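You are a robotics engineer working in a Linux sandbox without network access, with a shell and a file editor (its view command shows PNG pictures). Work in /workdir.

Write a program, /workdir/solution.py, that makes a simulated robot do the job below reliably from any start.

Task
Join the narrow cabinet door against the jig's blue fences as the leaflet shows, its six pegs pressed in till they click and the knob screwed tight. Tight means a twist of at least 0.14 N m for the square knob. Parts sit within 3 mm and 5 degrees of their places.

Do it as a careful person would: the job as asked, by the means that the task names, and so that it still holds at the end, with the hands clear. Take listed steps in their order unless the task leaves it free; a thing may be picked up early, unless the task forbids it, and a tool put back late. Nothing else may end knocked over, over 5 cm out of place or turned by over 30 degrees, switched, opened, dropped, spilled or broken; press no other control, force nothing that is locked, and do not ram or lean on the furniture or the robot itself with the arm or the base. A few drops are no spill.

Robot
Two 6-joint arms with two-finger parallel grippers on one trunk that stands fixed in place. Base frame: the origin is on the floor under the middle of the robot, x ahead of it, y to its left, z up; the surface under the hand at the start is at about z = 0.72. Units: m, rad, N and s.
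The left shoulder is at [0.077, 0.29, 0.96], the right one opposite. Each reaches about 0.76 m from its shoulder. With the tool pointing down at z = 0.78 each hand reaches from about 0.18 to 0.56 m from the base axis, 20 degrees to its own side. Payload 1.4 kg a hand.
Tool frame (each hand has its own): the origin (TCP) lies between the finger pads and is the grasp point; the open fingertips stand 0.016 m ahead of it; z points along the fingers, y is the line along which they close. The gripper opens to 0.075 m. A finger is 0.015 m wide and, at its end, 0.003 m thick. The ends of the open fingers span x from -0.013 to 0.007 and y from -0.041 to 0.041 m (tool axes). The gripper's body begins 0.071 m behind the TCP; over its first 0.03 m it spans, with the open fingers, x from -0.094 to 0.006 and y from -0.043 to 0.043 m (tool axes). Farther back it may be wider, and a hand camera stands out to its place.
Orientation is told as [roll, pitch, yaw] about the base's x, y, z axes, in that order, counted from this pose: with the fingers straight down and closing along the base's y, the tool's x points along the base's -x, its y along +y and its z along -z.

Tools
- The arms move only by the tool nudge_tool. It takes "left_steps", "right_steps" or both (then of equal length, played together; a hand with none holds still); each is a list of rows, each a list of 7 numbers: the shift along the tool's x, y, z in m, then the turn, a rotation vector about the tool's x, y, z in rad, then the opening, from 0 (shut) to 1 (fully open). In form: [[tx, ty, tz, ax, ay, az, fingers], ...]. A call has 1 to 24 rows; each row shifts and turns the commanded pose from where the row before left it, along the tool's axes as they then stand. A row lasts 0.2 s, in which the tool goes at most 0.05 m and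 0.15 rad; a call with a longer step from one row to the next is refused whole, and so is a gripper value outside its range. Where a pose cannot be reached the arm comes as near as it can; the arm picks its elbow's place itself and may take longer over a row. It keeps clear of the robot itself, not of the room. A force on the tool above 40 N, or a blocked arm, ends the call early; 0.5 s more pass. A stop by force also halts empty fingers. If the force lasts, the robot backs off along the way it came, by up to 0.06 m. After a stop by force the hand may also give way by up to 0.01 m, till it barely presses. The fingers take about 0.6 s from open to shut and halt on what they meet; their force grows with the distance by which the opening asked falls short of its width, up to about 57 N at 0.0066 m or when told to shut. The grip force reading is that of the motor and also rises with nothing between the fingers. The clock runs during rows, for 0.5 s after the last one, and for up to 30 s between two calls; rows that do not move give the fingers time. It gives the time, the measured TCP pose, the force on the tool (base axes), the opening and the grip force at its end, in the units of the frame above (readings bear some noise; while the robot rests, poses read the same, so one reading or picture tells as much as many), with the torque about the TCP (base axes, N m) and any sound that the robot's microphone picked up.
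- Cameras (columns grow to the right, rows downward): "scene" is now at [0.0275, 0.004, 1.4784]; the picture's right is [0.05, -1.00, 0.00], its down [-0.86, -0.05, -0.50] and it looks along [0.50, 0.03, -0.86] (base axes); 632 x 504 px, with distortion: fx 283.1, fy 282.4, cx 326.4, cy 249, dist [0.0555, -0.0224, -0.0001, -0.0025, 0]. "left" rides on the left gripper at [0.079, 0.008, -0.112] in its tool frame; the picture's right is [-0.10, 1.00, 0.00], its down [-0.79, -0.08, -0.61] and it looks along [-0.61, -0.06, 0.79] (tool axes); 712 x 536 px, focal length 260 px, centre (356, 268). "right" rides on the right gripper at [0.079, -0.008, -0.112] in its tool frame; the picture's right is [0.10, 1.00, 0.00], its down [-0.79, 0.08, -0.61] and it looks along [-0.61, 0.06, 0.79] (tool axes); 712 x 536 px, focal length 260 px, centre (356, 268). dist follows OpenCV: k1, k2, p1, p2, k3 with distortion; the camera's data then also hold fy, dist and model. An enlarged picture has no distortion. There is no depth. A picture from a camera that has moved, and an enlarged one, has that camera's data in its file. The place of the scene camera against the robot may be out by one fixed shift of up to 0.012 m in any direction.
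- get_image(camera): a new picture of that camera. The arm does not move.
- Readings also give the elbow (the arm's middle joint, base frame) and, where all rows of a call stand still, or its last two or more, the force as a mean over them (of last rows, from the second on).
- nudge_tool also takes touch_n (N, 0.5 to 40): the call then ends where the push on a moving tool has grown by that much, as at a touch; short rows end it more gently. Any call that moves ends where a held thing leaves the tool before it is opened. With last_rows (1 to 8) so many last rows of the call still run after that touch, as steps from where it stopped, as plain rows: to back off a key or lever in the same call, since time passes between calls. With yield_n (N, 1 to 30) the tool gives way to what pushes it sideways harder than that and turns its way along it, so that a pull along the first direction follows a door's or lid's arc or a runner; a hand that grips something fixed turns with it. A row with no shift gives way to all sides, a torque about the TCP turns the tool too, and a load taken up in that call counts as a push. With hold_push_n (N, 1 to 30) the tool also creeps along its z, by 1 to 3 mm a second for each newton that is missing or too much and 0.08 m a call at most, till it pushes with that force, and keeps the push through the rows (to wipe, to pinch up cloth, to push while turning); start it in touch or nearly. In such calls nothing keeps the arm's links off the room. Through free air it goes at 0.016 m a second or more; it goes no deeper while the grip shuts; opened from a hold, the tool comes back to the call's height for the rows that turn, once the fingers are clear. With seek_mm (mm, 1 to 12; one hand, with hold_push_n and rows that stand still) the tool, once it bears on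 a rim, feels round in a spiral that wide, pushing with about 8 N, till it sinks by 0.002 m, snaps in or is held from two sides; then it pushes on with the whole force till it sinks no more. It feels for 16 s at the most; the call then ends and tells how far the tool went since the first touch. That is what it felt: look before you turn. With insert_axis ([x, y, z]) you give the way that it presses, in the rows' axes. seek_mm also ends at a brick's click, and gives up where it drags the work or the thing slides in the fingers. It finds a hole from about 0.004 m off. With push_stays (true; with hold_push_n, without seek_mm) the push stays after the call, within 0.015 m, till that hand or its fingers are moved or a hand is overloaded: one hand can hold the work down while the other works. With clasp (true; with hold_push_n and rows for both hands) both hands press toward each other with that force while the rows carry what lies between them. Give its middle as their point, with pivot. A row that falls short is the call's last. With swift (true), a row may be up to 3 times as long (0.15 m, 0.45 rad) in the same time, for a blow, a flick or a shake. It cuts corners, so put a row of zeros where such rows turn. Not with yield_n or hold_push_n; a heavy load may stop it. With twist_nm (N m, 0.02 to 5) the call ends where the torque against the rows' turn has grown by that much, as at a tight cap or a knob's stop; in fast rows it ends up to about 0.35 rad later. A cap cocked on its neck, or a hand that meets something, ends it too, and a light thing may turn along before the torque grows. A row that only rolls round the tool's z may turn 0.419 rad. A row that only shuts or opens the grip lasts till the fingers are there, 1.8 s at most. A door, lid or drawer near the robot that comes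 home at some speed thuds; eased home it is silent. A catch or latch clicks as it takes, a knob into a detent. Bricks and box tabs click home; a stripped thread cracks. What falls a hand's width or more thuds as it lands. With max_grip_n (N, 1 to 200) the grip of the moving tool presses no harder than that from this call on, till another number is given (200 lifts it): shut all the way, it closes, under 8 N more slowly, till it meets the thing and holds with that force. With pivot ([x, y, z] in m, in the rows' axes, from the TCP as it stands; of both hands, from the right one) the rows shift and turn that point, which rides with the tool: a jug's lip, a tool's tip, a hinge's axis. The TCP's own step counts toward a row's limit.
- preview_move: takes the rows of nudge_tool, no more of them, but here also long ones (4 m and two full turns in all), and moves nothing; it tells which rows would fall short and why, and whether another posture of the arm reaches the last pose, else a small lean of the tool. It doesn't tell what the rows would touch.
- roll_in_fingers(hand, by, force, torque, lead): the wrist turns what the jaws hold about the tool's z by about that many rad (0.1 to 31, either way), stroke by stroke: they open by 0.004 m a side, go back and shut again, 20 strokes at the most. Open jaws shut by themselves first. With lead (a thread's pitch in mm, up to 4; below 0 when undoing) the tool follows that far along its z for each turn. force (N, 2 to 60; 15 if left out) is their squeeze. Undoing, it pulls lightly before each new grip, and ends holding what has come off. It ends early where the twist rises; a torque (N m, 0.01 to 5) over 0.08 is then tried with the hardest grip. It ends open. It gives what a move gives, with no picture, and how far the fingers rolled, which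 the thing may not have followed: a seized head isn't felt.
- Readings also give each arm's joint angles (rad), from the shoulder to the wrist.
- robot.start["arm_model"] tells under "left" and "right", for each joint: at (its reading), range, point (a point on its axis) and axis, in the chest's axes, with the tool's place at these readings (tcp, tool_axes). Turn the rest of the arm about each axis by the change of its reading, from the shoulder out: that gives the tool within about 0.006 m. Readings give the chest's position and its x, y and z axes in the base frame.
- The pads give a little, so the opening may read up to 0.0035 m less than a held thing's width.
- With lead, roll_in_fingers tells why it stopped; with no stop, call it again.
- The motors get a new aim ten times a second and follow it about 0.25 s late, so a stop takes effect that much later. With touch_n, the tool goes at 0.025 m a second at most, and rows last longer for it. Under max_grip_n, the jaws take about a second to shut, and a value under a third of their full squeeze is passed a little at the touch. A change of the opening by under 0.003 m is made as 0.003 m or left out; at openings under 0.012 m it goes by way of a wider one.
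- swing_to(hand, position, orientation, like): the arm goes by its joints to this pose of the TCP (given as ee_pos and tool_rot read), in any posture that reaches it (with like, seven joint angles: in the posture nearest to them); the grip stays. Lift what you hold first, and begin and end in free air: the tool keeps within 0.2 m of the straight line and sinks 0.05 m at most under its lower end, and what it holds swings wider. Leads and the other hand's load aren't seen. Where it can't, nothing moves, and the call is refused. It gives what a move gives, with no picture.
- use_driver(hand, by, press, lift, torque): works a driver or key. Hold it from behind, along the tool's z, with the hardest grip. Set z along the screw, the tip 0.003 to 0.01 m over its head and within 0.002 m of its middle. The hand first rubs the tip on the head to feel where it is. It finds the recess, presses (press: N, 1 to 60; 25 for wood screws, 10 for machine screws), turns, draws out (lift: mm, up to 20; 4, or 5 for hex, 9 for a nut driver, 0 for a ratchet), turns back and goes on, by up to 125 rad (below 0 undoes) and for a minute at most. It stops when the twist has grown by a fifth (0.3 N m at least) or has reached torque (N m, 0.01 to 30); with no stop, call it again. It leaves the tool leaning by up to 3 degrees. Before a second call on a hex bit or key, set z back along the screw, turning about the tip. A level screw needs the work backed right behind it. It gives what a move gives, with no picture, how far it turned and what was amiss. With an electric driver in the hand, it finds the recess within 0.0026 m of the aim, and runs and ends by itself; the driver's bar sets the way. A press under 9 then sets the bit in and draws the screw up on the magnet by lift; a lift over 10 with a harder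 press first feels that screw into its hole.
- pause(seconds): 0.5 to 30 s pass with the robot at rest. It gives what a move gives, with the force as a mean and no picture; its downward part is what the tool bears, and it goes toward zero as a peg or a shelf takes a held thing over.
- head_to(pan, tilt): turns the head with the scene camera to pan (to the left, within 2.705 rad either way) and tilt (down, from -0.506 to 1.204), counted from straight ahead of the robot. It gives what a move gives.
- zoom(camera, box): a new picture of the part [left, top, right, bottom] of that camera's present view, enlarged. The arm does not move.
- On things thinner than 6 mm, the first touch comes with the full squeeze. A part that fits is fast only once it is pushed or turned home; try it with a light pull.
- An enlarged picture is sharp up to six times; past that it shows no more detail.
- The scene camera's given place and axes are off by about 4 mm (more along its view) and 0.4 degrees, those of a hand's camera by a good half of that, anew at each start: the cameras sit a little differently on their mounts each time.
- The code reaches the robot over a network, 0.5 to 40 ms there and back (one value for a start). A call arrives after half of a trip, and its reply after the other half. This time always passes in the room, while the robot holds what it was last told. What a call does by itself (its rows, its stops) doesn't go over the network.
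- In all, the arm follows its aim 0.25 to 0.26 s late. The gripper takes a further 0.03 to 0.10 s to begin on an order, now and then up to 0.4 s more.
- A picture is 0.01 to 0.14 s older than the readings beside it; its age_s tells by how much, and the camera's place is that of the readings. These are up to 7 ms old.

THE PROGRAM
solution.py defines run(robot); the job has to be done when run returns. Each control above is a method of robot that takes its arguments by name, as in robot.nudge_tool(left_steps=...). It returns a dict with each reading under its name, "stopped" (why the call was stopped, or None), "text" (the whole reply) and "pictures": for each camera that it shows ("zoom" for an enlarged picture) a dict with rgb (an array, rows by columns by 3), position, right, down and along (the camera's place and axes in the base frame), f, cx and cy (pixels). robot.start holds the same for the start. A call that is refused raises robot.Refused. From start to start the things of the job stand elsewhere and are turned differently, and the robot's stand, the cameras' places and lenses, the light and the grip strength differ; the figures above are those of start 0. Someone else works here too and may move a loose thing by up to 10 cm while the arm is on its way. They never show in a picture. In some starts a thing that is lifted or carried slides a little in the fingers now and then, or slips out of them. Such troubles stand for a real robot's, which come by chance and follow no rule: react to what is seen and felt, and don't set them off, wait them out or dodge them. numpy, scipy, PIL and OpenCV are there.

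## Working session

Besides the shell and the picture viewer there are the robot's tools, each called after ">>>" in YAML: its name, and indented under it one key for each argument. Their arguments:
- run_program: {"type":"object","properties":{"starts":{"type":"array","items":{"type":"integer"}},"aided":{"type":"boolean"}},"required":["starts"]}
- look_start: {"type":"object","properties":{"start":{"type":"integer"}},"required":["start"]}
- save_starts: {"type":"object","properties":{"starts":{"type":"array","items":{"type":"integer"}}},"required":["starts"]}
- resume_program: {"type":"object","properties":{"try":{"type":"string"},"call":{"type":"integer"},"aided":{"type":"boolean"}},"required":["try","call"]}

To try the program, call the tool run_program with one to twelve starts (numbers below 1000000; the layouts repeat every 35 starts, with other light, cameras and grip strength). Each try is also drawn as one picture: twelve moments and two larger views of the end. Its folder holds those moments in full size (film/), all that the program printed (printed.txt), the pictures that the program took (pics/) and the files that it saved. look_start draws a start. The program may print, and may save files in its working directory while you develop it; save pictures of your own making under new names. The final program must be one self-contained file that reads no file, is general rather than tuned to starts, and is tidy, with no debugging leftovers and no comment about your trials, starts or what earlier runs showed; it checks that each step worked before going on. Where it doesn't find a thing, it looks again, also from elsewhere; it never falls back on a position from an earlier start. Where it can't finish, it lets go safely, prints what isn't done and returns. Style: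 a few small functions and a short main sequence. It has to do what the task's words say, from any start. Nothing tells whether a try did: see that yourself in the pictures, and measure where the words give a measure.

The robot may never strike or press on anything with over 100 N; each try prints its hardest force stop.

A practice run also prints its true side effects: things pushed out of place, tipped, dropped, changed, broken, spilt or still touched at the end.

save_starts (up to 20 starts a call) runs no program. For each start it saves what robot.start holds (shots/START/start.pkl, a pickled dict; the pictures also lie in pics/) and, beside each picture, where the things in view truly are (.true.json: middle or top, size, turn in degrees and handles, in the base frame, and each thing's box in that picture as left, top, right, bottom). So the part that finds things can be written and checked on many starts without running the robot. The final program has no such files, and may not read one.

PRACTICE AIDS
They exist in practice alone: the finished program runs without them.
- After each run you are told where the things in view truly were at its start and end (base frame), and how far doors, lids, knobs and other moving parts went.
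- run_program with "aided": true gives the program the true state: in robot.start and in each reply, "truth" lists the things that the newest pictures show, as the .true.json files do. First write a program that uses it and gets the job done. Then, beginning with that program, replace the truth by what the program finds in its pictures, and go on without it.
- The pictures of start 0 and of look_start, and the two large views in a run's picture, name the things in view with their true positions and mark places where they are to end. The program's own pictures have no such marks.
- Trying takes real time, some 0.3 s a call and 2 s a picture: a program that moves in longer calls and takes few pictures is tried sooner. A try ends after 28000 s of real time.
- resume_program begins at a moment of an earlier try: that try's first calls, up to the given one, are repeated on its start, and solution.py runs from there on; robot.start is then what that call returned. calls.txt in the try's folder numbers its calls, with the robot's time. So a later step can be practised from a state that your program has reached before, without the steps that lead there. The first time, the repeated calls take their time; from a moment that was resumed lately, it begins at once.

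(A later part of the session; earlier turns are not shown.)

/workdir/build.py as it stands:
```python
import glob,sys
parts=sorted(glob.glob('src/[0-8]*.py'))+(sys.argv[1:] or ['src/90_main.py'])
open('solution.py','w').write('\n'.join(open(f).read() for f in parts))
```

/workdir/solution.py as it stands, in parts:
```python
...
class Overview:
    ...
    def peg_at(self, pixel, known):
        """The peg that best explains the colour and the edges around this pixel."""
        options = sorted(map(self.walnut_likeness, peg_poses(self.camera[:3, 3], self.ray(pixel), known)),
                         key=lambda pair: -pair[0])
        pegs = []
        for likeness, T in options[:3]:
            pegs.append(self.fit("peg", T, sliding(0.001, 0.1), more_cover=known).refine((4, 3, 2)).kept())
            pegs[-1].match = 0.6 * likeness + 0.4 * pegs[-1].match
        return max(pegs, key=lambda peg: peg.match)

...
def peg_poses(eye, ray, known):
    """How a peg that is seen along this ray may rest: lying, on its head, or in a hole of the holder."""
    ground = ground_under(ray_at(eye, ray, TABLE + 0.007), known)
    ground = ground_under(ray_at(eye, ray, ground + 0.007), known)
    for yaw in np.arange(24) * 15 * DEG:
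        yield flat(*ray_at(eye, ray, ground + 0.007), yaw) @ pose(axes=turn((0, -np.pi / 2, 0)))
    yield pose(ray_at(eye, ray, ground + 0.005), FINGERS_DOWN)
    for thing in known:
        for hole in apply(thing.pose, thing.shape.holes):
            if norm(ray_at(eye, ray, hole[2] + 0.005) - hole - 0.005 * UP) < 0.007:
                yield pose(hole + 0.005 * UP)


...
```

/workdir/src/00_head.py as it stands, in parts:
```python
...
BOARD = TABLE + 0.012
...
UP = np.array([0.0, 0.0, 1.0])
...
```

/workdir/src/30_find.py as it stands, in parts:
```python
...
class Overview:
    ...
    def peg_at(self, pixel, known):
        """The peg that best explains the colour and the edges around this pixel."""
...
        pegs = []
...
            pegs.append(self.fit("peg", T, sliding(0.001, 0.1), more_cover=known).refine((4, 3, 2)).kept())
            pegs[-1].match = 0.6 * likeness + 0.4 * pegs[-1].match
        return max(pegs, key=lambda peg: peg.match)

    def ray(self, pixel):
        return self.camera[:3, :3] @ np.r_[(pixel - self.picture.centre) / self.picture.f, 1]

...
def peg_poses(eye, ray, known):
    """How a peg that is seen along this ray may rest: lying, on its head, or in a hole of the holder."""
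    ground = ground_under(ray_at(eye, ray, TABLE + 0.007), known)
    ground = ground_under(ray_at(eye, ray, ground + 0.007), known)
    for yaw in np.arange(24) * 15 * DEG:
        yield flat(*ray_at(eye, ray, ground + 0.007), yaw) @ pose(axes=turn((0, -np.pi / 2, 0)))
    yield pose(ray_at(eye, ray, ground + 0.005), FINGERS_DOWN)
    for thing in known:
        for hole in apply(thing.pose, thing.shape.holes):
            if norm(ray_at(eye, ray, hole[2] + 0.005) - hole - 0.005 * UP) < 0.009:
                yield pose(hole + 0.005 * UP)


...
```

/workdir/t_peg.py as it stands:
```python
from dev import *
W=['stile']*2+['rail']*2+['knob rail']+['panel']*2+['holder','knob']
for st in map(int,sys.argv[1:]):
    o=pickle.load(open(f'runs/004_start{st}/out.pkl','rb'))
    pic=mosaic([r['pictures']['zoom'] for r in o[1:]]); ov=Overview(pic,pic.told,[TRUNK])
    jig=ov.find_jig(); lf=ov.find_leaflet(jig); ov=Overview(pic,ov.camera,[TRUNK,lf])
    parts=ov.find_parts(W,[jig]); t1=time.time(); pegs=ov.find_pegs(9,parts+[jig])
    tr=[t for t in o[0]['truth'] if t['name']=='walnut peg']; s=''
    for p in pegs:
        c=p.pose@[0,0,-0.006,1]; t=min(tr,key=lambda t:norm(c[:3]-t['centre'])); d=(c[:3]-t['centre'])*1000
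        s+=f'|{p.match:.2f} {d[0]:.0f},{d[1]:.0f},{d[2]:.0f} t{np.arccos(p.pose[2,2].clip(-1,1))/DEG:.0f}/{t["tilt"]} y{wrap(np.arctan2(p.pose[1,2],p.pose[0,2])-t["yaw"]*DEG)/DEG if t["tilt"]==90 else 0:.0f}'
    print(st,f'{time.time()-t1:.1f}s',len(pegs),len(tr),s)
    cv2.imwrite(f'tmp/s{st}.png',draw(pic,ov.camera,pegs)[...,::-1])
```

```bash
            (thing.place, along + k * 15 * DEG, 0.018, 0.0056, 15 + abs(wrap(k, 12))) for k in range(24) if 0 < abs(wrap(k, 12)) < 5]
    spots = {"stile": [((0, y, 0.01), quarter, 0.042, 0.007, abs(y) * 40) for y in (0, -0.025, 0.025)],
             "panel": [((0, y, 0.01), quarter, 0.058, 0.0075, abs(y) * 30) for y in (0, -0.02, 0.02)],
             "knob": [((0, 0, 0.021), yaw, 0.03, 0.007, 0) for yaw in (0, quarter)]}.get(
        thing.kind, [((0, 0, 0.01), 0, 0.04, 0.007, 0)])
    return [(apply(thing.pose, point), heading(thing.pose) + yaw + flip + skew * DEG, width + abs(skew) / 2000, depth,
             cost + (skew != 0) * 15 + abs(skew) / 5)
            for point, yaw, width, depth, cost in spots for flip in (0, half)
            for skew in ((0,) if thing.kind in ("stile", "panel") else (0, -15, 15, -30, 30))]


def grips_of(thing):
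    back, play = inverse(thing.pose), 0.007 if thing.kind == "peg" else 0.011
    return [Grip(back @ hand_at(point, yaw, tilt, depth), width, width + play, cost + (tilt - 0.3) ** 2 / 2)
            for point, yaw, width, depth, cost in grip_spots(thing) for tilt in TILTS]


def strain(bench, arm, tools, opening, ignore):
    """A cost for having the hand at each of these poses: endless out of reach or in collision."""
    costs = np.full(len(tools), np.inf)
    wrists = apply(tools, [(-0.044, 0, -0.19)])[:, 0]
    some = np.flatnonzero((norm(wrists - arm.pivots[0]) < 0.64) & (tools[:, 2, 2] < -0.4))
    if len(some):
        q, miss = arm.solve(tools[some])
        some, q = some[miss < 3e-4], q[miss < 3e-4]
    if len(some):
        slack = np.minimum(q - arm.limits[0], arm.limits[1] - q)
        gaps = bench.gaps(tools[some], opening, ignore)
        costs[some] = np.where(gaps > 0, 4 * np.exp(-slack / 0.12).sum(1) + 12 * np.exp(-gaps.clip(0) / 0.001), np.inf)
    return costs


def strains(bench, arm, thing, grips, places):
    """The strain of each grip (rows) with the thing at each place (columns)."""
    costs = np.full((len(grips), len(places)), np.inf)
    for opening in {grip.opening for grip in grips}:
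        rows = [k for k, grip in enumerate(grips) if grip.opening == opening]
        tools = places[None] @ np.array([grips[k].hold for k in rows])[:, None]
        costs[rows] = strain(bench, arm, tools.reshape(-1, 4, 4), opening, [thing]).reshape(len(rows), -1)
    return costs


def as_peg_hold(hold):
    """The hold on a peg, turned about the peg so that it lies with the fingers level and from above."""
    hold = flat(0, 0, 0, np.pi / 2 - np.arctan2(hold[1, 1], hold[0, 1])) @ hold
    return hold if hold[0, 2] < 0 else flat(0, 0, 0, np.pi) @ hold


class Route:
    """Ways to bring a thing of some kind to one of the goals, if need be by putting it down and taking it anew."""

    def __init__(self, bench, kind, goals, goal_costs=0.0):
        self.bench, self.kind, self.goals, self.goal_costs = bench, kind, np.array(goals), goal_costs

    def to_goals(self, arm, thing, grips):
        costs = np.full((len(grips), len(self.goals)), np.inf)
        exact = [k for k, grip in enumerate(grips) if grip.cost < 10]
        costs[exact] = strains(self.bench, arm, thing, [grips[k] for k in exact], self.goals)
        return costs + self.goal_costs

    def stops(self, thing):
        """Free places in front of the jig, and for each what it costs to go on from there."""
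        bench, rest = self.bench, LYING if self.kind == "peg" else np.eye(4)
        spots = itertools.product(np.arange(max(bench.front + 0.05, 0.25), bench.jig.place[0] - 0.03, 0.04),
                                  np.arange(-0.2, min(0.21, bench.left - 0.08), 0.05))
        period = {"peg": 2 * np.pi, "stile": 2 * np.pi, "knob": np.pi / 2}.get(self.kind, np.pi)
        others = [other for other in bench.things if other is not thing]
        places = np.array([flat(x, y, TABLE, yaw) @ rest for x, y in spots for yaw in np.arange(0, 2 * np.pi, np.pi / 6)])
        places = places[clearance(places, thing.shape.skin, 0.0, others + bench.furniture) > 0.018]
        model = Thing(self.kind, flat(0, 0, TABLE) @ rest)
        grips, onward = grips_of(model), np.full(len(places), np.inf)
        for arm in bench.arms:
            costs = self.to_goals(arm, thing, grips).min(1) + [grip.cost for grip in grips]
            best = [k for k in np.argsort(costs)[:8] if costs[k] < np.inf]
            if best:
                there = strains(bench, arm, thing, [grips[k] for k in best], places) + costs[best, None]
                onward = np.minimum(onward, there.min(0))
        return places, np.minimum(onward, 100 + 50 * norm(places[:, :2, 3] - (0.33, 0)))

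    def first_grip(self):
        """The arm, thing and grip that begin the easiest way."""
        options = []
        for thing, arm in itertools.product(self.bench.loose, self.bench.arms):
            if thing.kind == self.kind:
                grips = grips_of(thing)
                costs = strains(self.bench, arm, thing, grips, thing.pose[None])[:, 0] + [grip.cost for grip in grips]
                best = [k for k in np.argsort(costs)[:40] if costs[k] < np.inf]
                grips = [self.as_held(grips[k]) for k in best], [grips[k] for k in best]
                if best:
                    options.append((arm, thing, *grips, costs[best], self.to_goals(arm, thing, grips[0]).min(1)))
        if not options:
            raise Trouble(f"no {self.kind} is in reach")
        if min((costs + onward).min() for *_, costs, onward in options) > 18:
            places, onward = self.stops(options[0][1])
            places, onward = places[np.argsort(onward)[:120]], np.sort(onward)[:120]
            for arm, thing, held, _, _, direct in options:
                by_stop = (strains(self.bench, arm, thing, held[:12], places) + onward).min(1) + 10
                direct[:12] = np.minimum(direct[:12], by_stop)
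        arm, thing, _, grips, costs, onward = min(options, key=lambda o: (o[4] + o[5].clip(max=999)).min())
        debug("plan", self.kind, arm.side, (costs + onward.clip(max=999)).min(), costs[(costs + onward.clip(max=999)).argmin()])
        return arm, thing, grips[(costs + onward.clip(max=999)).argmin()]

    def as_held(self, grip):
        standing = self.kind == "peg" and grip.cost < 10
        return grip._replace(hold=as_peg_hold(grip.hold)) if standing else grip

    def fetch(self):
        """Gives the arm that then holds such a thing, and the goal that it reaches best."""
        for _ in range(6):
            arm, thing, grip = self.first_grip()
            if not pick(self.bench, arm, thing, grip):
                continue
            held = [grip._replace(hold=arm.hold)]
            costs = self.to_goals(arm, thing, held)[0]
            if costs.min() < 18:
                return arm, self.goals[costs.argmin()]
            places, onward = self.stops(thing)
            onward = onward + strains(self.bench, arm, thing, held, places)[0]
            if costs.min() < onward.min() + 10:
                return arm, self.goals[costs.argmin()]
            put_down(self.bench, arm, places[onward.argmin()] if onward.min() < np.inf else thing.pose)
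        raise Trouble(f"the {self.kind} could not be brought into reach")


def descend(arm, target, stop_above=0.004):
    """Straight down onto the target, with a halt for correcting just above it."""
    above = shifted(target, stop_above * UP)
    if not arm.follow(arm.line(above), 0.4):
        raise Trouble("the hand met something on its way down")
    arm.settle(above, 0.001, 2)
    arm.follow(arm.line(target), 0.3)


def pick(bench, arm, thing, grip):
    """Takes the thing and lifts it; tells False if a close look shows that it lies otherwise than planned."""
    planned = thing.pose
    arm.opening = min(0.075, grip.opening + 0.016)
    bench.travel(arm, shifted(planned @ grip.hold, (HOVER + 0.01) * UP))
    if thing.kind == "peg":
        look_at_peg(bench, arm, thing)
    elif bench.look(arm, thing, sliding(0.003, 0.002 / thing.shape.radius)) < 0.5:
        raise Trouble(f"the {thing.kind} is not where it was")
    target = thing.pose @ grip.hold
    change = twist_to(planned @ grip.hold, target)
    if norm(change[:3]) > 0.008 or norm(change[3:]) > 0.25:
        return False
    gaps = [bench.gaps(target[None], grip.opening + extra, [thing])[0] for extra in (0, 0.005, 0.01)]
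    arm.opening = min(0.075, grip.opening + 0.005 * (np.array(gaps[1:]) > min(gaps[0], 0.002) - 1e-4).sum())
    arm.follow(arm.line(shifted(target, 0.025 * UP)), 0.5)
    descend(arm, target)
    arm.settle(target)
    debug("grasp", arm, thing, target)
    arm.grip(0.0, max_grip_n=SQUEEZE)
    arm.held, arm.hold = thing, inverse(thing.pose) @ arm.pose
    if thing.kind == "peg" and grip.cost < 10:
        arm.hold = as_peg_hold(arm.hold)
    arm.hold = centred(arm.hold, apply(inverse(arm.pose), apply(thing.pose, (0, 0, 0))))
    arm.follow(arm.line(shifted(arm.pose, HOVER * UP)), 0.4)
    check_hold(arm, grip.width)
    return True


SQUEEZE = 35


def centred(hold, origin):
    """The hold once the fingers have pushed the thing into their middle."""
    return hold @ pose((0, origin[1], 0))


def check_hold(arm, width=None):
    """Sees how the thing sits in the fingers."""
    thing = arm.held
    if arm.width < 0.003:
        arm.held = None
        raise Trouble(f"the {thing.kind} is not in the fingers")
    thing.pose = inverse(arm.hold)
    points = apply(arm.pose @ thing.pose, thing.shape.points)
    picture = arm.picture(points, 0.006)
    fingers = gripper_things(np.eye(4), arm.width)
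    for scale in (1, 4):
        root = spread(0.001, 0.0005, 0.001, 0.008, 0.025, 0.015) * scale
        fit = Fit([picture], np.eye(4), arm.mount, FIXED, [(thing, root)], fingers).search().refine()
        debug("hold", fit, arm, thing)
        if fit.matches[0] > 0.55:
            arm.hold = inverse(fit.poses()[1])
            return


def put_down(bench, arm, goal):
    thing = arm.held
    bench.travel(arm, shifted(goal @ arm.hold, (HOVER - 0.01) * UP))
    check_hold(arm)
    bench.look(arm)
    descend(arm, shifted(goal @ arm.hold, 0.0002 * UP), 0.003)
    debug("put", arm, thing, goal)
    let_go(arm)
    thing.pose = goal


def let_go(arm):
    arm.grip(arm.width + 0.008)
    arm.held = None
    arm.follow(arm.line(shifted(arm.pose, HOVER * UP)), 0.4)
EOF
sed -i 's/from collections import Counter/from collections import Counter, namedtuple/' src/00_head.py
cat > src/70_frame.py <<'EOF'

# ---------------------------------------------------------------- joining the frame

Slot = namedtuple("Slot", "kind x y yaw short aside")
SLOTS = [Slot("stile", -0.021, -0.165, 0, np.arange(0.016, 0.12, 0.02), 0.002),
         Slot("rail", -0.065, -0.02, 0, (0.028, 0.04, 0.055), 0.011),
         Slot("panel", -0.065, -0.0925, 0, (0.019, 0.03, 0.045), 0.001),
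         Slot("rail", -0.065, -0.165, 0, (0.05, 0.06), 0.0005),
         Slot("panel", -0.065, -0.2375, 0, (0.019, 0.03, 0.045), 0.001),
         Slot("knob rail", -0.065, -0.31, 0, (0.05, 0.06), 0.0005),
         Slot("stile", -0.109, -0.165, np.pi, (0.027,), 0.002)]
FACES = {"stile": (0.021, 0.165), "panel": (0.029, 0.052), "rail": (0.0452, 0.02), "knob rail": (0.0452, 0.02)}


def home_of(bench, slot):
    return bench.jig.pose @ flat(slot.x, slot.y, BOARD - TABLE, slot.yaw)


def offset(bench, part, slot):
    """How far the part lies beyond and to the left of its place, and by how much it is turned."""
    x, y, _ = apply(inverse(bench.jig.pose), part.place)
    return np.array([x - slot.x, y - slot.y, wrap(heading(part.pose) - heading(bench.jig.pose), np.pi)])


def pushing_poses(point, way, top, spread_apart):
    """Hand poses, with their openings and costs, in which the fingers touch a face at this point."""
    options = []
    for yaw, tilt in itertools.product(np.arange(-180, 180, 15) * DEG, np.array([0, 15, 30, 41, 48]) * DEG):
        for opening in (0.0, spread_apart) if abs(yaw) < 0.01 else (0.0,):
            axes = tool_axes(yaw, tilt)
            fingers = hand_points(opening)[0][:2 * len(FINGER_POINTS)] @ axes.T
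            lowest = fingers[:, 2].min() - 0.0025
            band = fingers[fingers[:, 2] - lowest < top]
            leading = band[band[:, 0] > band[:, 0].max() - 0.0006]
            place = -np.array([band[:, 0].max(), leading[:, 1].mean(), lowest])
            cost = (0 if opening else 3) + abs(np.sin(2 * yaw)) + (abs(yaw) > 2) * 2 + (tilt - 0.7) ** 2 * (1 + 3 * (abs(yaw) < 1))
            options.append((flat(*point, way) @ pose(place, axes), opening, cost))
    return options


def push(bench, part, way, distance_to_go, side=0.0):
    """Pushes the part in a direction of the jig, by the distance that a close look tells."""
    way = heading(bench.jig.pose) + way
    forward = turn((0, 0, way))[:, 0]

    def contact():
        askew = wrap(heading(part.pose) - way, np.pi / 2)
        depth = FACES[part.kind][int(abs(wrap(heading(part.pose) - way, np.pi)) > np.pi / 4)]
        return apply(flat(*part.place, way + askew), (-depth, side, 0))

    top, apart = {"stile": (0.019, 0.07), "panel": (0.012, 0.05)}.get(part.kind, (0.012, 0.014))
    first = contact()
    options = pushing_poses(first, way, top, apart if abs(wrap(heading(part.pose) - way, np.pi)) < 1 else 0.022)
    choices = []
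    for arm, (tool, opening, cost) in itertools.product(bench.arms, options):
        choices.append((arm, tool, opening, cost + 0.5 * (arm is not bench.active)))
    costs = np.array([choice[3] for choice in choices])
    for arm, opening in {(choice[0], choice[2]) for choice in choices}:
        rows = [k for k, choice in enumerate(choices) if choice[0] is arm and choice[2] == opening]
        tools = np.array([choices[k][1] for k in rows])
        costs[rows] += strain(bench, arm, shifted(tools, -0.006 * forward), opening, []) / 2
        costs[rows] += strain(bench, arm, shifted(tools, distance_to_go() * forward), opening, [part]) / 2
    if costs.min() == np.inf:
        raise Trouble(f"the {part.kind} can't be pushed")
    arm, tool, arm.opening, _ = choices[costs.argmin()]
    bench.travel(arm, shifted(tool, HOVER * UP - 0.006 * forward))
    find_again(bench, arm, part)
    tool = shifted(tool, contact() - first)
    distance = distance_to_go()
    debug("push", part.kind, arm.side, way, distance, arm.opening, costs.min())
    if distance > 0.0003:
        descend(arm, shifted(tool, -0.005 * forward))
        arm.follow(arm.line(shifted(tool, distance * forward)), 0.15)
        arm.settle(shifted(tool, distance * forward), 0.0008, 1)
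        debug("pushed", arm, twist_to(shifted(tool, distance * forward), arm.pose))
        part.pose = shifted(part.pose, forward * max(0.0, (arm.pose - tool)[:3, 3] @ forward))
        back = shifted(arm.pose, -0.005 * forward)
        arm.follow(arm.line(back, shifted(back, (HOVER + 0.01) * UP - 0.02 * forward)), 0.5)
        find_again(bench, arm, part)


def find_again(bench, arm, part):
    if bench.look(arm, part, sliding(0.003, 0.003 / part.shape.radius)) < 0.45:
        raise Trouble(f"the {part.kind} is not where it was")


def slide_home(bench, part, slot):
    """First sideways into line, then forward into the groove, till a look shows it in its place."""
    for _ in range(6):
        beyond, left, askew = offset(bench, part, slot)
        debug("offset", part.kind, beyond * 1000, left * 1000, askew / DEG)
        if abs(left) > (0.0016 if beyond < -0.003 else 0.0012) and (part.kind != "rail" or beyond < -0.02):
            sign = np.sign(left)
            push(bench, part, -sign * np.pi / 2, lambda: sign * offset(bench, part, slot)[1] + 0.0003)
        elif beyond < -0.0012 or abs(askew) * FACES[part.kind][1] > 0.0012:
            push(bench, part, 0.0, lambda: 0.0012 - offset(bench, part, slot)[0])
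        else:
            return
    raise Trouble(f"the {part.kind} does not go home")


def join(bench, slot):
    home, flips = home_of(bench, slot), (0,) if slot.kind == "stile" else (0, np.pi)
    goals = [shifted(home, bench.jig.pose[:3, :3] @ (-short, -slot.aside, 0)) @ flat(0, 0, 0, flip)
             for short in slot.short for flip in flips]
    arm, goal = Route(bench, slot.kind, goals, 20 * np.repeat(slot.short, len(flips))).fetch()
    part = arm.held
    put_down(bench, arm, goal)
    find_again(bench, arm, part)
    slide_home(bench, part, slot)
    bench.loose.remove(part)
    bench.joined.append(part)
EOF
cat > exp/util.py <<'EOF'

import pickle,time,traceback
np.set_printoptions(precision=2,suppress=True,linewidth=200)
def overlay(fit,k=0):
    pic=fit.pictures[k]; im=pic.rgb.copy(); u=fit.project(pic,fit.visible())[0]
    for w in u: cv2.circle(im,(int(w[0]*16),int(w[1]*16)),10,(255,0,0),-1,cv2.LINE_AA,4)
    return im
COUNT=[0]; LOG=[]; CALLS=[0]
def save(name,im):
    COUNT[0]+=1; cv2.imwrite(f'o{COUNT[0]:03d}_{name}.jpg',im[...,::-1]); return COUNT[0]
def mm(t): return np.r_[t[:3]*1000,t[3:]/DEG].round(1)
def log(*a):
    s=f'[{CALLS[0]}] '+' '.join(f'{x:.3f}' if isinstance(x,float) else str(x) for x in a)
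    with open('log.txt','a') as f: f.write(s+'\n')
def debug(what,*a):
    if what=='look':
        fit,arm,focus=a; n=save('look',overlay(fit)); P=fit.poses()
        log(f'o{n} look',arm.side,f'{fit.overall:.2f}','arm',mm(twist_to(fit.starts[0],P[0])),*([focus.kind,f'{fit.matches[0]:.2f}',mm(twist_to(fit.starts[1],P[1]))[[0,1,5]]] if focus else []))
    elif what=='hold':
        fit,arm,thing=a; n=save('hold',overlay(fit)); log(f'o{n} hold',thing.kind,f'{fit.matches[0]:.2f} w{arm.width*1000:.1f}',mm(twist_to(fit.starts[1],fit.poses()[1])))
    elif what=='grasp':
        arm,thing,target=a; log('grasp',arm.side,thing.kind,thing.place.round(3),'tilt',round(np.arcsin(-target[2,0])/DEG),'miss',mm(twist_to(target,arm.pose)),arm.force)
    elif what=='put':
        arm,thing,goal=a; log('put',arm.side,thing.kind,goal[:3,3].round(3),'miss',mm(twist_to(goal,arm.pose@inverse(arm.hold))),arm.force)
    elif what=='pushed': log('pushed',mm(a[1]),a[0].force)
    else: log(what,*a)
class Counted:
    def __init__(s,r): s.r=r; s.start=r.start; s.Refused=r.Refused
    def __getattr__(s,n):
        f=getattr(s.r,n)
        def g(**k):
            CALLS[0]+=1; r=f(**k)
            extra=[l for l in r['text'].split('\n') if l and not l.split(':')[0].startswith(('left','right','time','chest','head','stops so'))] if n in('nudge_tool','roll_in_fingers','pause') else []
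            if extra: log('   >',' | '.join(extra)[:260])
            return r
        return g
EOF
cat > exp/e2.py <<'EOF'
def run(robot):
    t0=time.time()
    try:
        b=Bench(Counted(robot)); log('missing',b.missing(),'front',b.front,'left',b.left,'jig',b.jig.place)
        for arm in b.arms: b.calibrate(arm)
        for slot in SLOTS:
            join(b,slot); log('JOINED',slot.kind,time.time()-t0)
        b.use(None)
        print('done')
    except Exception as e:
        log(traceback.format_exc()); print('FAILED',repr(e))
EOF
python build.py exp/util.py exp/e2.py; cat >> dev.py <<'EOF'
def debug(*a): pass
EOF
python -c "from dev import *"; python t_peg.py 0 1 9 10 11 | cut -c1-230
```

```text
0 1.3s 6 6 |0.87 1,-2,0 t90/90 y89|0.85 1,-3,0 t0/0 y0|0.85 2,-3,0 t90/90 y-87|0.83 1,-3,0 t0/0 y0|0.82 1,-3,0 t90/90 y-174|0.77 1,-7,8 t90/0 y0
1 1.2s 6 6 |0.90 2,3,0 t90/90 y179|0.84 1,3,0 tnan/0 y0|0.83 3,3,0 t90/90 y177|0.80 1,2,0 t90/90 y-93|0.80 1,2,0 t90/90 y93|0.73 3,0,8 t90/0 y0
9 1.2s 6 5 |0.92 -2,1,0 t90/90 y179|0.91 -3,0,0 t90/90 y89|0.90 -2,-0,0 t90/90 y88|0.89 -2,0,0 t0/0 y0|0.83 -3,0,-0 t90/90 y-91|0.67 75,0,-10 t90/0 y0
10 1.2s 6 6 |0.89 -9,3,-0 t90/90 y-88|0.88 -8,4,0 t0/0 y0|0.88 -10,4,-0 t90/90 y-180|0.84 -10,4,0 t90/90 y-180|0.83 -11,4,0 t90/90 y175|0.82 -8,4,0 t90/90 y-92
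11 1.2s 6 6 |0.92 -2,0,0 t90/90 y179|0.90 -2,-2,0 t90/90 y179|0.90 -4,-2,0 tnan/0 y0|0.89 -3,-1,0 t90/90 y113|0.87 -1,-0,0 t180/180 y0|0.73 -3,-6,8 t90/0 y0/workdir/t_peg.py:11: RuntimeWarning: invalid value encountered in arccos
  s+=f'|{p.match:.2f} {d[0]:.0f},{d[1]:.0f},{d[2]:.0f} t{np.arccos(p.pose[2,2])/DEG:.0f}/{t["tilt"]} y{wrap(np.arctan2(p.pose[1,2],p.pose[0,2])-t["yaw"]*DEG)/DEG if t["tilt"]==90 else 0:.0f}'
```

```bash
cd /workdir; python - <<'EOF'
s=open('/workdir/src/30_find.py').read()
s=s.replace('''        options = sorted(map(self.walnut_likeness, peg_poses(self.camera[:3, 3], self.ray(pixel), known)),
                         key=lambda pair: -pair[0])
        pegs = []
        for likeness, T in options[:3]:
''','''        options = map(self.walnut_likeness, peg_poses(self.camera[:3, 3], self.ray(pixel), known))
        options = [(likeness - 0.25 * (T[2, 2] < 0.9 and T[2, 3] > BOARD + 0.01), T) for likeness, T in options]
        pegs = []
        for likeness, T in sorted(options, key=lambda pair: -pair[0])[:3]:
''').replace("0.005 * UP) < 0.007","0.005 * UP) < 0.009")
open('/workdir/src/30_find.py','w').write(s)
EOF
sed -i 's/np.arccos(p.pose\[2,2\])/np.arccos(p.pose[2,2].clip(-1,1))/' t_peg.py; python t_peg.py 0 1 2 8 9 11 | cut -c1-250; python build.py exp/util.py exp/e2.py
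```

```text
0 1.2s 6 6 |0.87 1,-2,0 t90/90 y89|0.85 1,-3,0 t0/0 y0|0.85 2,-3,0 t90/90 y-87|0.83 1,-3,0 t0/0 y0|0.82 1,-3,0 t90/90 y-174|0.80 2,-3,0 t0/0 y0
1 1.1s 6 6 |0.90 2,3,0 t90/90 y179|0.84 1,3,0 t0/0 y0|0.83 3,3,0 t90/90 y177|0.81 2,3,0 t0/0 y0|0.80 1,2,0 t90/90 y-93|0.80 1,2,0 t90/90 y93
2 1.1s 6 6 |0.91 -8,4,0 t90/90 y-90|0.90 -7,5,0 t0/0 y0|0.89 -8,4,0 t0/0 y0|0.88 -7,4,-0 t0/0 y0|0.84 -8,4,0 t90/90 y-84|0.78 -7,4,0 t90/90 y179
8 1.1s 6 6 |0.91 -1,-2,0 t90/90 y179|0.90 -1,-1,0 t90/90 y160|0.86 -1,-2,0 t0/0 y0|0.86 -1,-2,0 t0/0 y0|0.82 -2,-2,0 t90/90 y-110|0.78 -1,-1,-0 t90/90 y179
9 1.2s 6 5 |0.92 -2,1,0 t90/90 y179|0.91 -3,0,0 t90/90 y89|0.90 -2,0,0 t90/90 y88|0.89 -2,0,0 t0/0 y0|0.83 -3,0,0 t90/90 y-91|0.67 75,0,-10 t90/0 y0
11 1.2s 6 6 |0.92 -2,0,0 t90/90 y179|0.90 -2,-2,0 t90/90 y179|0.90 -4,-2,0 t0/0 y0|0.89 -3,-1,0 t90/90 y113|0.87 -1,-0,0 t180/180 y0|0.77 -3,-3,0 t0/0 y0
```

>>> run_program:
  starts: [3,0]

```text
start 3: the program ran to its end; ended at 281 s after 215 calls; force stops 0; side effects: none; picture: runs/010_start3/film.png
truly, at the start (base frame, m): door stile middle [0.32, 0.05, 0.729], turned -90.0 degrees; door stile middle [0.226, 0.014, 0.729], turned 89.0 degrees; door rail middle [0.3, 0.378, 0.729], turned -131.0 degrees; door rail middle [0.27, 0.264, 0.729], turned -88.0 degrees; knob rail middle [0.457, 0.359, 0.735], turned -158.0 degrees; raised panel middle [0.243, -0.247, 0.729], turned -106.0 degrees; raised panel middle [0.343, -0.196, 0.729], turned -104.0 degrees; walnut peg middle [0.447, -0.154, 0.727], turned 101.0 degrees; walnut peg middle [0.45, -0.23, 0.737], turned -90.0 degrees; walnut peg middle [0.348, -0.325, 0.727], turned 42.0 degrees; walnut peg middle [0.585, -0.09, 0.727], turned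 30.0 degrees; walnut peg middle [0.599, -0.201, 0.727], turned 115.0 degrees; walnut peg middle [0.625, -0.274, 0.727], turned 168.0 degrees; square knob middle [0.533, 0.374, 0.732], turned 20.0 degrees; peg holder middle [0.475, -0.23, 0.729], turned -90.0 degrees
truly, at the end (base frame, m): door stile middle [0.504, 0.06, 0.741], turned -90.0 degrees; door stile middle [0.226, 0.014, 0.729], turned 89.0 degrees; door rail middle [0.46, 0.205, 0.741], turned -90.0 degrees; door rail middle [0.27, 0.264, 0.729], turned -88.0 degrees; knob rail middle [0.457, 0.359, 0.735], turned -158.0 degrees; raised panel middle [0.461, 0.133, 0.741], turned -90.0 degrees; raised panel middle [0.343, -0.196, 0.729], turned -104.0 degrees; walnut peg middle [0.447, -0.154, 0.727], turned 101.0 degrees; walnut peg middle [0.45, -0.23, 0.737], turned -90.0 degrees; walnut peg middle [0.585, -0.09, 0.727], turned 30.0 degrees; walnut peg middle [0.599, -0.201, 0.727], turned 115.0 degrees; walnut peg middle [0.625, -0.274, 0.727], turned 168.0 degrees; square knob middle [0.533, 0.374, 0.732], turned 20.0 degrees; leaflet middle [0.698, 0.175, 0.853], turned -89.0 degrees; peg holder middle [0.475, -0.23, 0.729], turned -90.0 degrees
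FAILED Trouble('the panel does not go home')

start 0: the program ran to its end; ended at 36 s after 26 calls; force stops 1, the hardest at 155 N; side effects: cd stile0 is still touched; picture: runs/010_start0/film.png
truly, at the start (base frame, m): door stile middle [0.411, 0.11, 0.729], turned -90.0 degrees; door stile middle [0.344, 0.085, 0.729], turned 87.0 degrees; door rail middle [0.398, 0.464, 0.729], turned -99.0 degrees; door rail middle [0.378, 0.33, 0.729], turned -107.0 degrees; knob rail middle [0.51, 0.411, 0.735], turned 42.0 degrees; raised panel middle [0.399, -0.322, 0.729], turned -159.0 degrees; raised panel middle [0.452, -0.163, 0.729], turned -57.0 degrees; walnut peg middle [0.573, -0.091, 0.727], turned 126.0 degrees; walnut peg middle [0.55, -0.18, 0.737], turned -90.0 degrees; walnut peg middle [0.497, -0.301, 0.727], turned 64.0 degrees; walnut peg middle [0.61, -0.093, 0.727], turned -129.0 degrees; walnut peg middle [0.6, -0.18, 0.737], turned -90.0 degrees; walnut peg middle [0.6, -0.226, 0.737], turned -90.0 degrees; square knob middle [0.665, 0.387, 0.732], turned 21.0 degrees; peg holder middle [0.575, -0.18, 0.729], turned -90.0 degrees
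truly, at the end (base frame, m): door stile middle [0.439, 0.108, 0.729], turned -90.0 degrees; door stile middle [0.338, 0.075, 0.729], turned 82.0 degrees; door rail middle [0.398, 0.464, 0.729], turned -99.0 degrees; door rail middle [0.378, 0.33, 0.729], turned -107.0 degrees; knob rail middle [0.51, 0.411, 0.735], turned 42.0 degrees; raised panel middle [0.399, -0.322, 0.729], turned -159.0 degrees; raised panel middle [0.452, -0.163, 0.729], turned -57.0 degrees; walnut peg middle [0.573, -0.091, 0.727], turned 126.0 degrees; walnut peg middle [0.55, -0.18, 0.737], turned -90.0 degrees; walnut peg middle [0.497, -0.301, 0.727], turned 64.0 degrees; walnut peg middle [0.61, -0.093, 0.727], turned -129.0 degrees; walnut peg middle [0.6, -0.18, 0.737], turned -90.0 degrees; walnut peg middle [0.6, -0.226, 0.737], turned -90.0 degrees; square knob middle [0.665, 0.387, 0.732], turned 21.0 degrees; peg holder middle [0.575, -0.18, 0.729], turned -90.0 degrees; leaflet middle [0.777, 0.078, 0.853], turned -93.0 degrees
FAILED Trouble('the hand was stopped on its way')
```

```bash
cd /workdir && ls runs/ && ls runs/010_start0 runs/010_start3 && cat runs/010_start0/log.txt | head -80 && cat runs/010_start0/calls.txt
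```

```text
003_start0
004_start0
004_start1
004_start10
004_start11
004_start2
004_start3
004_start4
004_start5
004_start6
004_start7
004_start8
004_start9
005_start0
006_start0
007_start0
008_start0
008_start3
008_start7
009_start3
010_start0
010_start3
runs/010_start0:
calls.txt
film
film.png
log.txt
o001_look.jpg
o002_look.jpg
o003_look.jpg
o004_look.jpg
pics
printed.txt
solution.py

runs/010_start3:
calls.txt
film
film.png
log.txt
o001_look.jpg
o002_look.jpg
o003_look.jpg
o004_look.jpg
o005_look.jpg
o006_look.jpg
o007_look.jpg
o008_look.jpg
o009_look.jpg
o010_hold.jpg
o011_hold.jpg
o012_look.jpg
o013_look.jpg
o014_look.jpg
o015_look.jpg
o016_look.jpg
o017_look.jpg
o018_look.jpg
o019_hold.jpg
o020_hold.jpg
o021_look.jpg
o022_look.jpg
o023_look.jpg
o024_look.jpg
o025_look.jpg
o026_look.jpg
o027_look.jpg
o028_hold.jpg
o029_hold.jpg
o030_look.jpg
o031_look.jpg
o032_look.jpg
o033_look.jpg
o034_look.jpg
o035_look.jpg
o036_look.jpg
o037_look.jpg
o038_look.jpg
o039_look.jpg
o040_look.jpg
o041_look.jpg
o042_look.jpg
o043_look.jpg
pics
printed.txt
solution.py
[12] missing [] front 0.401 left 0.504 jig [0.63 0.27 0.72]
[15] o1 look left 0.82 arm [ 5.5  1.6 -2.4  0.6  1.7  1. ]
[17] o2 look left 0.79 arm [ 0.5 -3.  -1.8 -0.2  0.3 -0.1]
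[19] o3 look left 0.92 arm [ 0.8  2.1 -0.9  0.3  0.2  0.1]
[21] o4 look left 0.80 arm [ 0.4 -1.4  0.2 -0.1 -0.1 -0.3]
[26]    > stopped in row 10 (right hand): the force on the tool passed its limit at 155 N (the readings are from after the stop); the commanded pose is now the measured one
[26] Traceback (most recent call last):
  File "solution.py", line 1373, in run
    for arm in b.arms: b.calibrate(arm)
                       ~~~~~~~~~~~^^^^^
  File "solution.py", line 976, in calibrate
    self.travel(arm, target)
    ~~~~~~~~~~~^^^^^^^^^^^^^
  File "solution.py", line 937, in travel
    raise Trouble("the hand was stopped on its way")
<run_path>.Trouble: the hand was stopped on its way

1 1.9 s swing_to
2 2.6 s nudge_tool
3 4.3 s swing_to
4 5.1 s nudge_tool
5 6.1 s head_to
6 6.1 s get_image
7 6.2 s zoom
8 6.2 s zoom
9 6.2 s zoom
10 6.2 s zoom
11 6.3 s zoom
12 6.3 s zoom
13 14.8 s nudge_tool
14 14.8 s zoom
15 15.0 s get_image
16 17.6 s nudge_tool
17 17.6 s get_image
18 21.2 s nudge_tool
19 21.2 s get_image
20 23.8 s nudge_tool
21 23.8 s get_image
22 25.6 s nudge_tool
23 27.3 s swing_to
24 28.1 s nudge_tool
25 33.6 s nudge_tool
26 36.3 s nudge_tool
```

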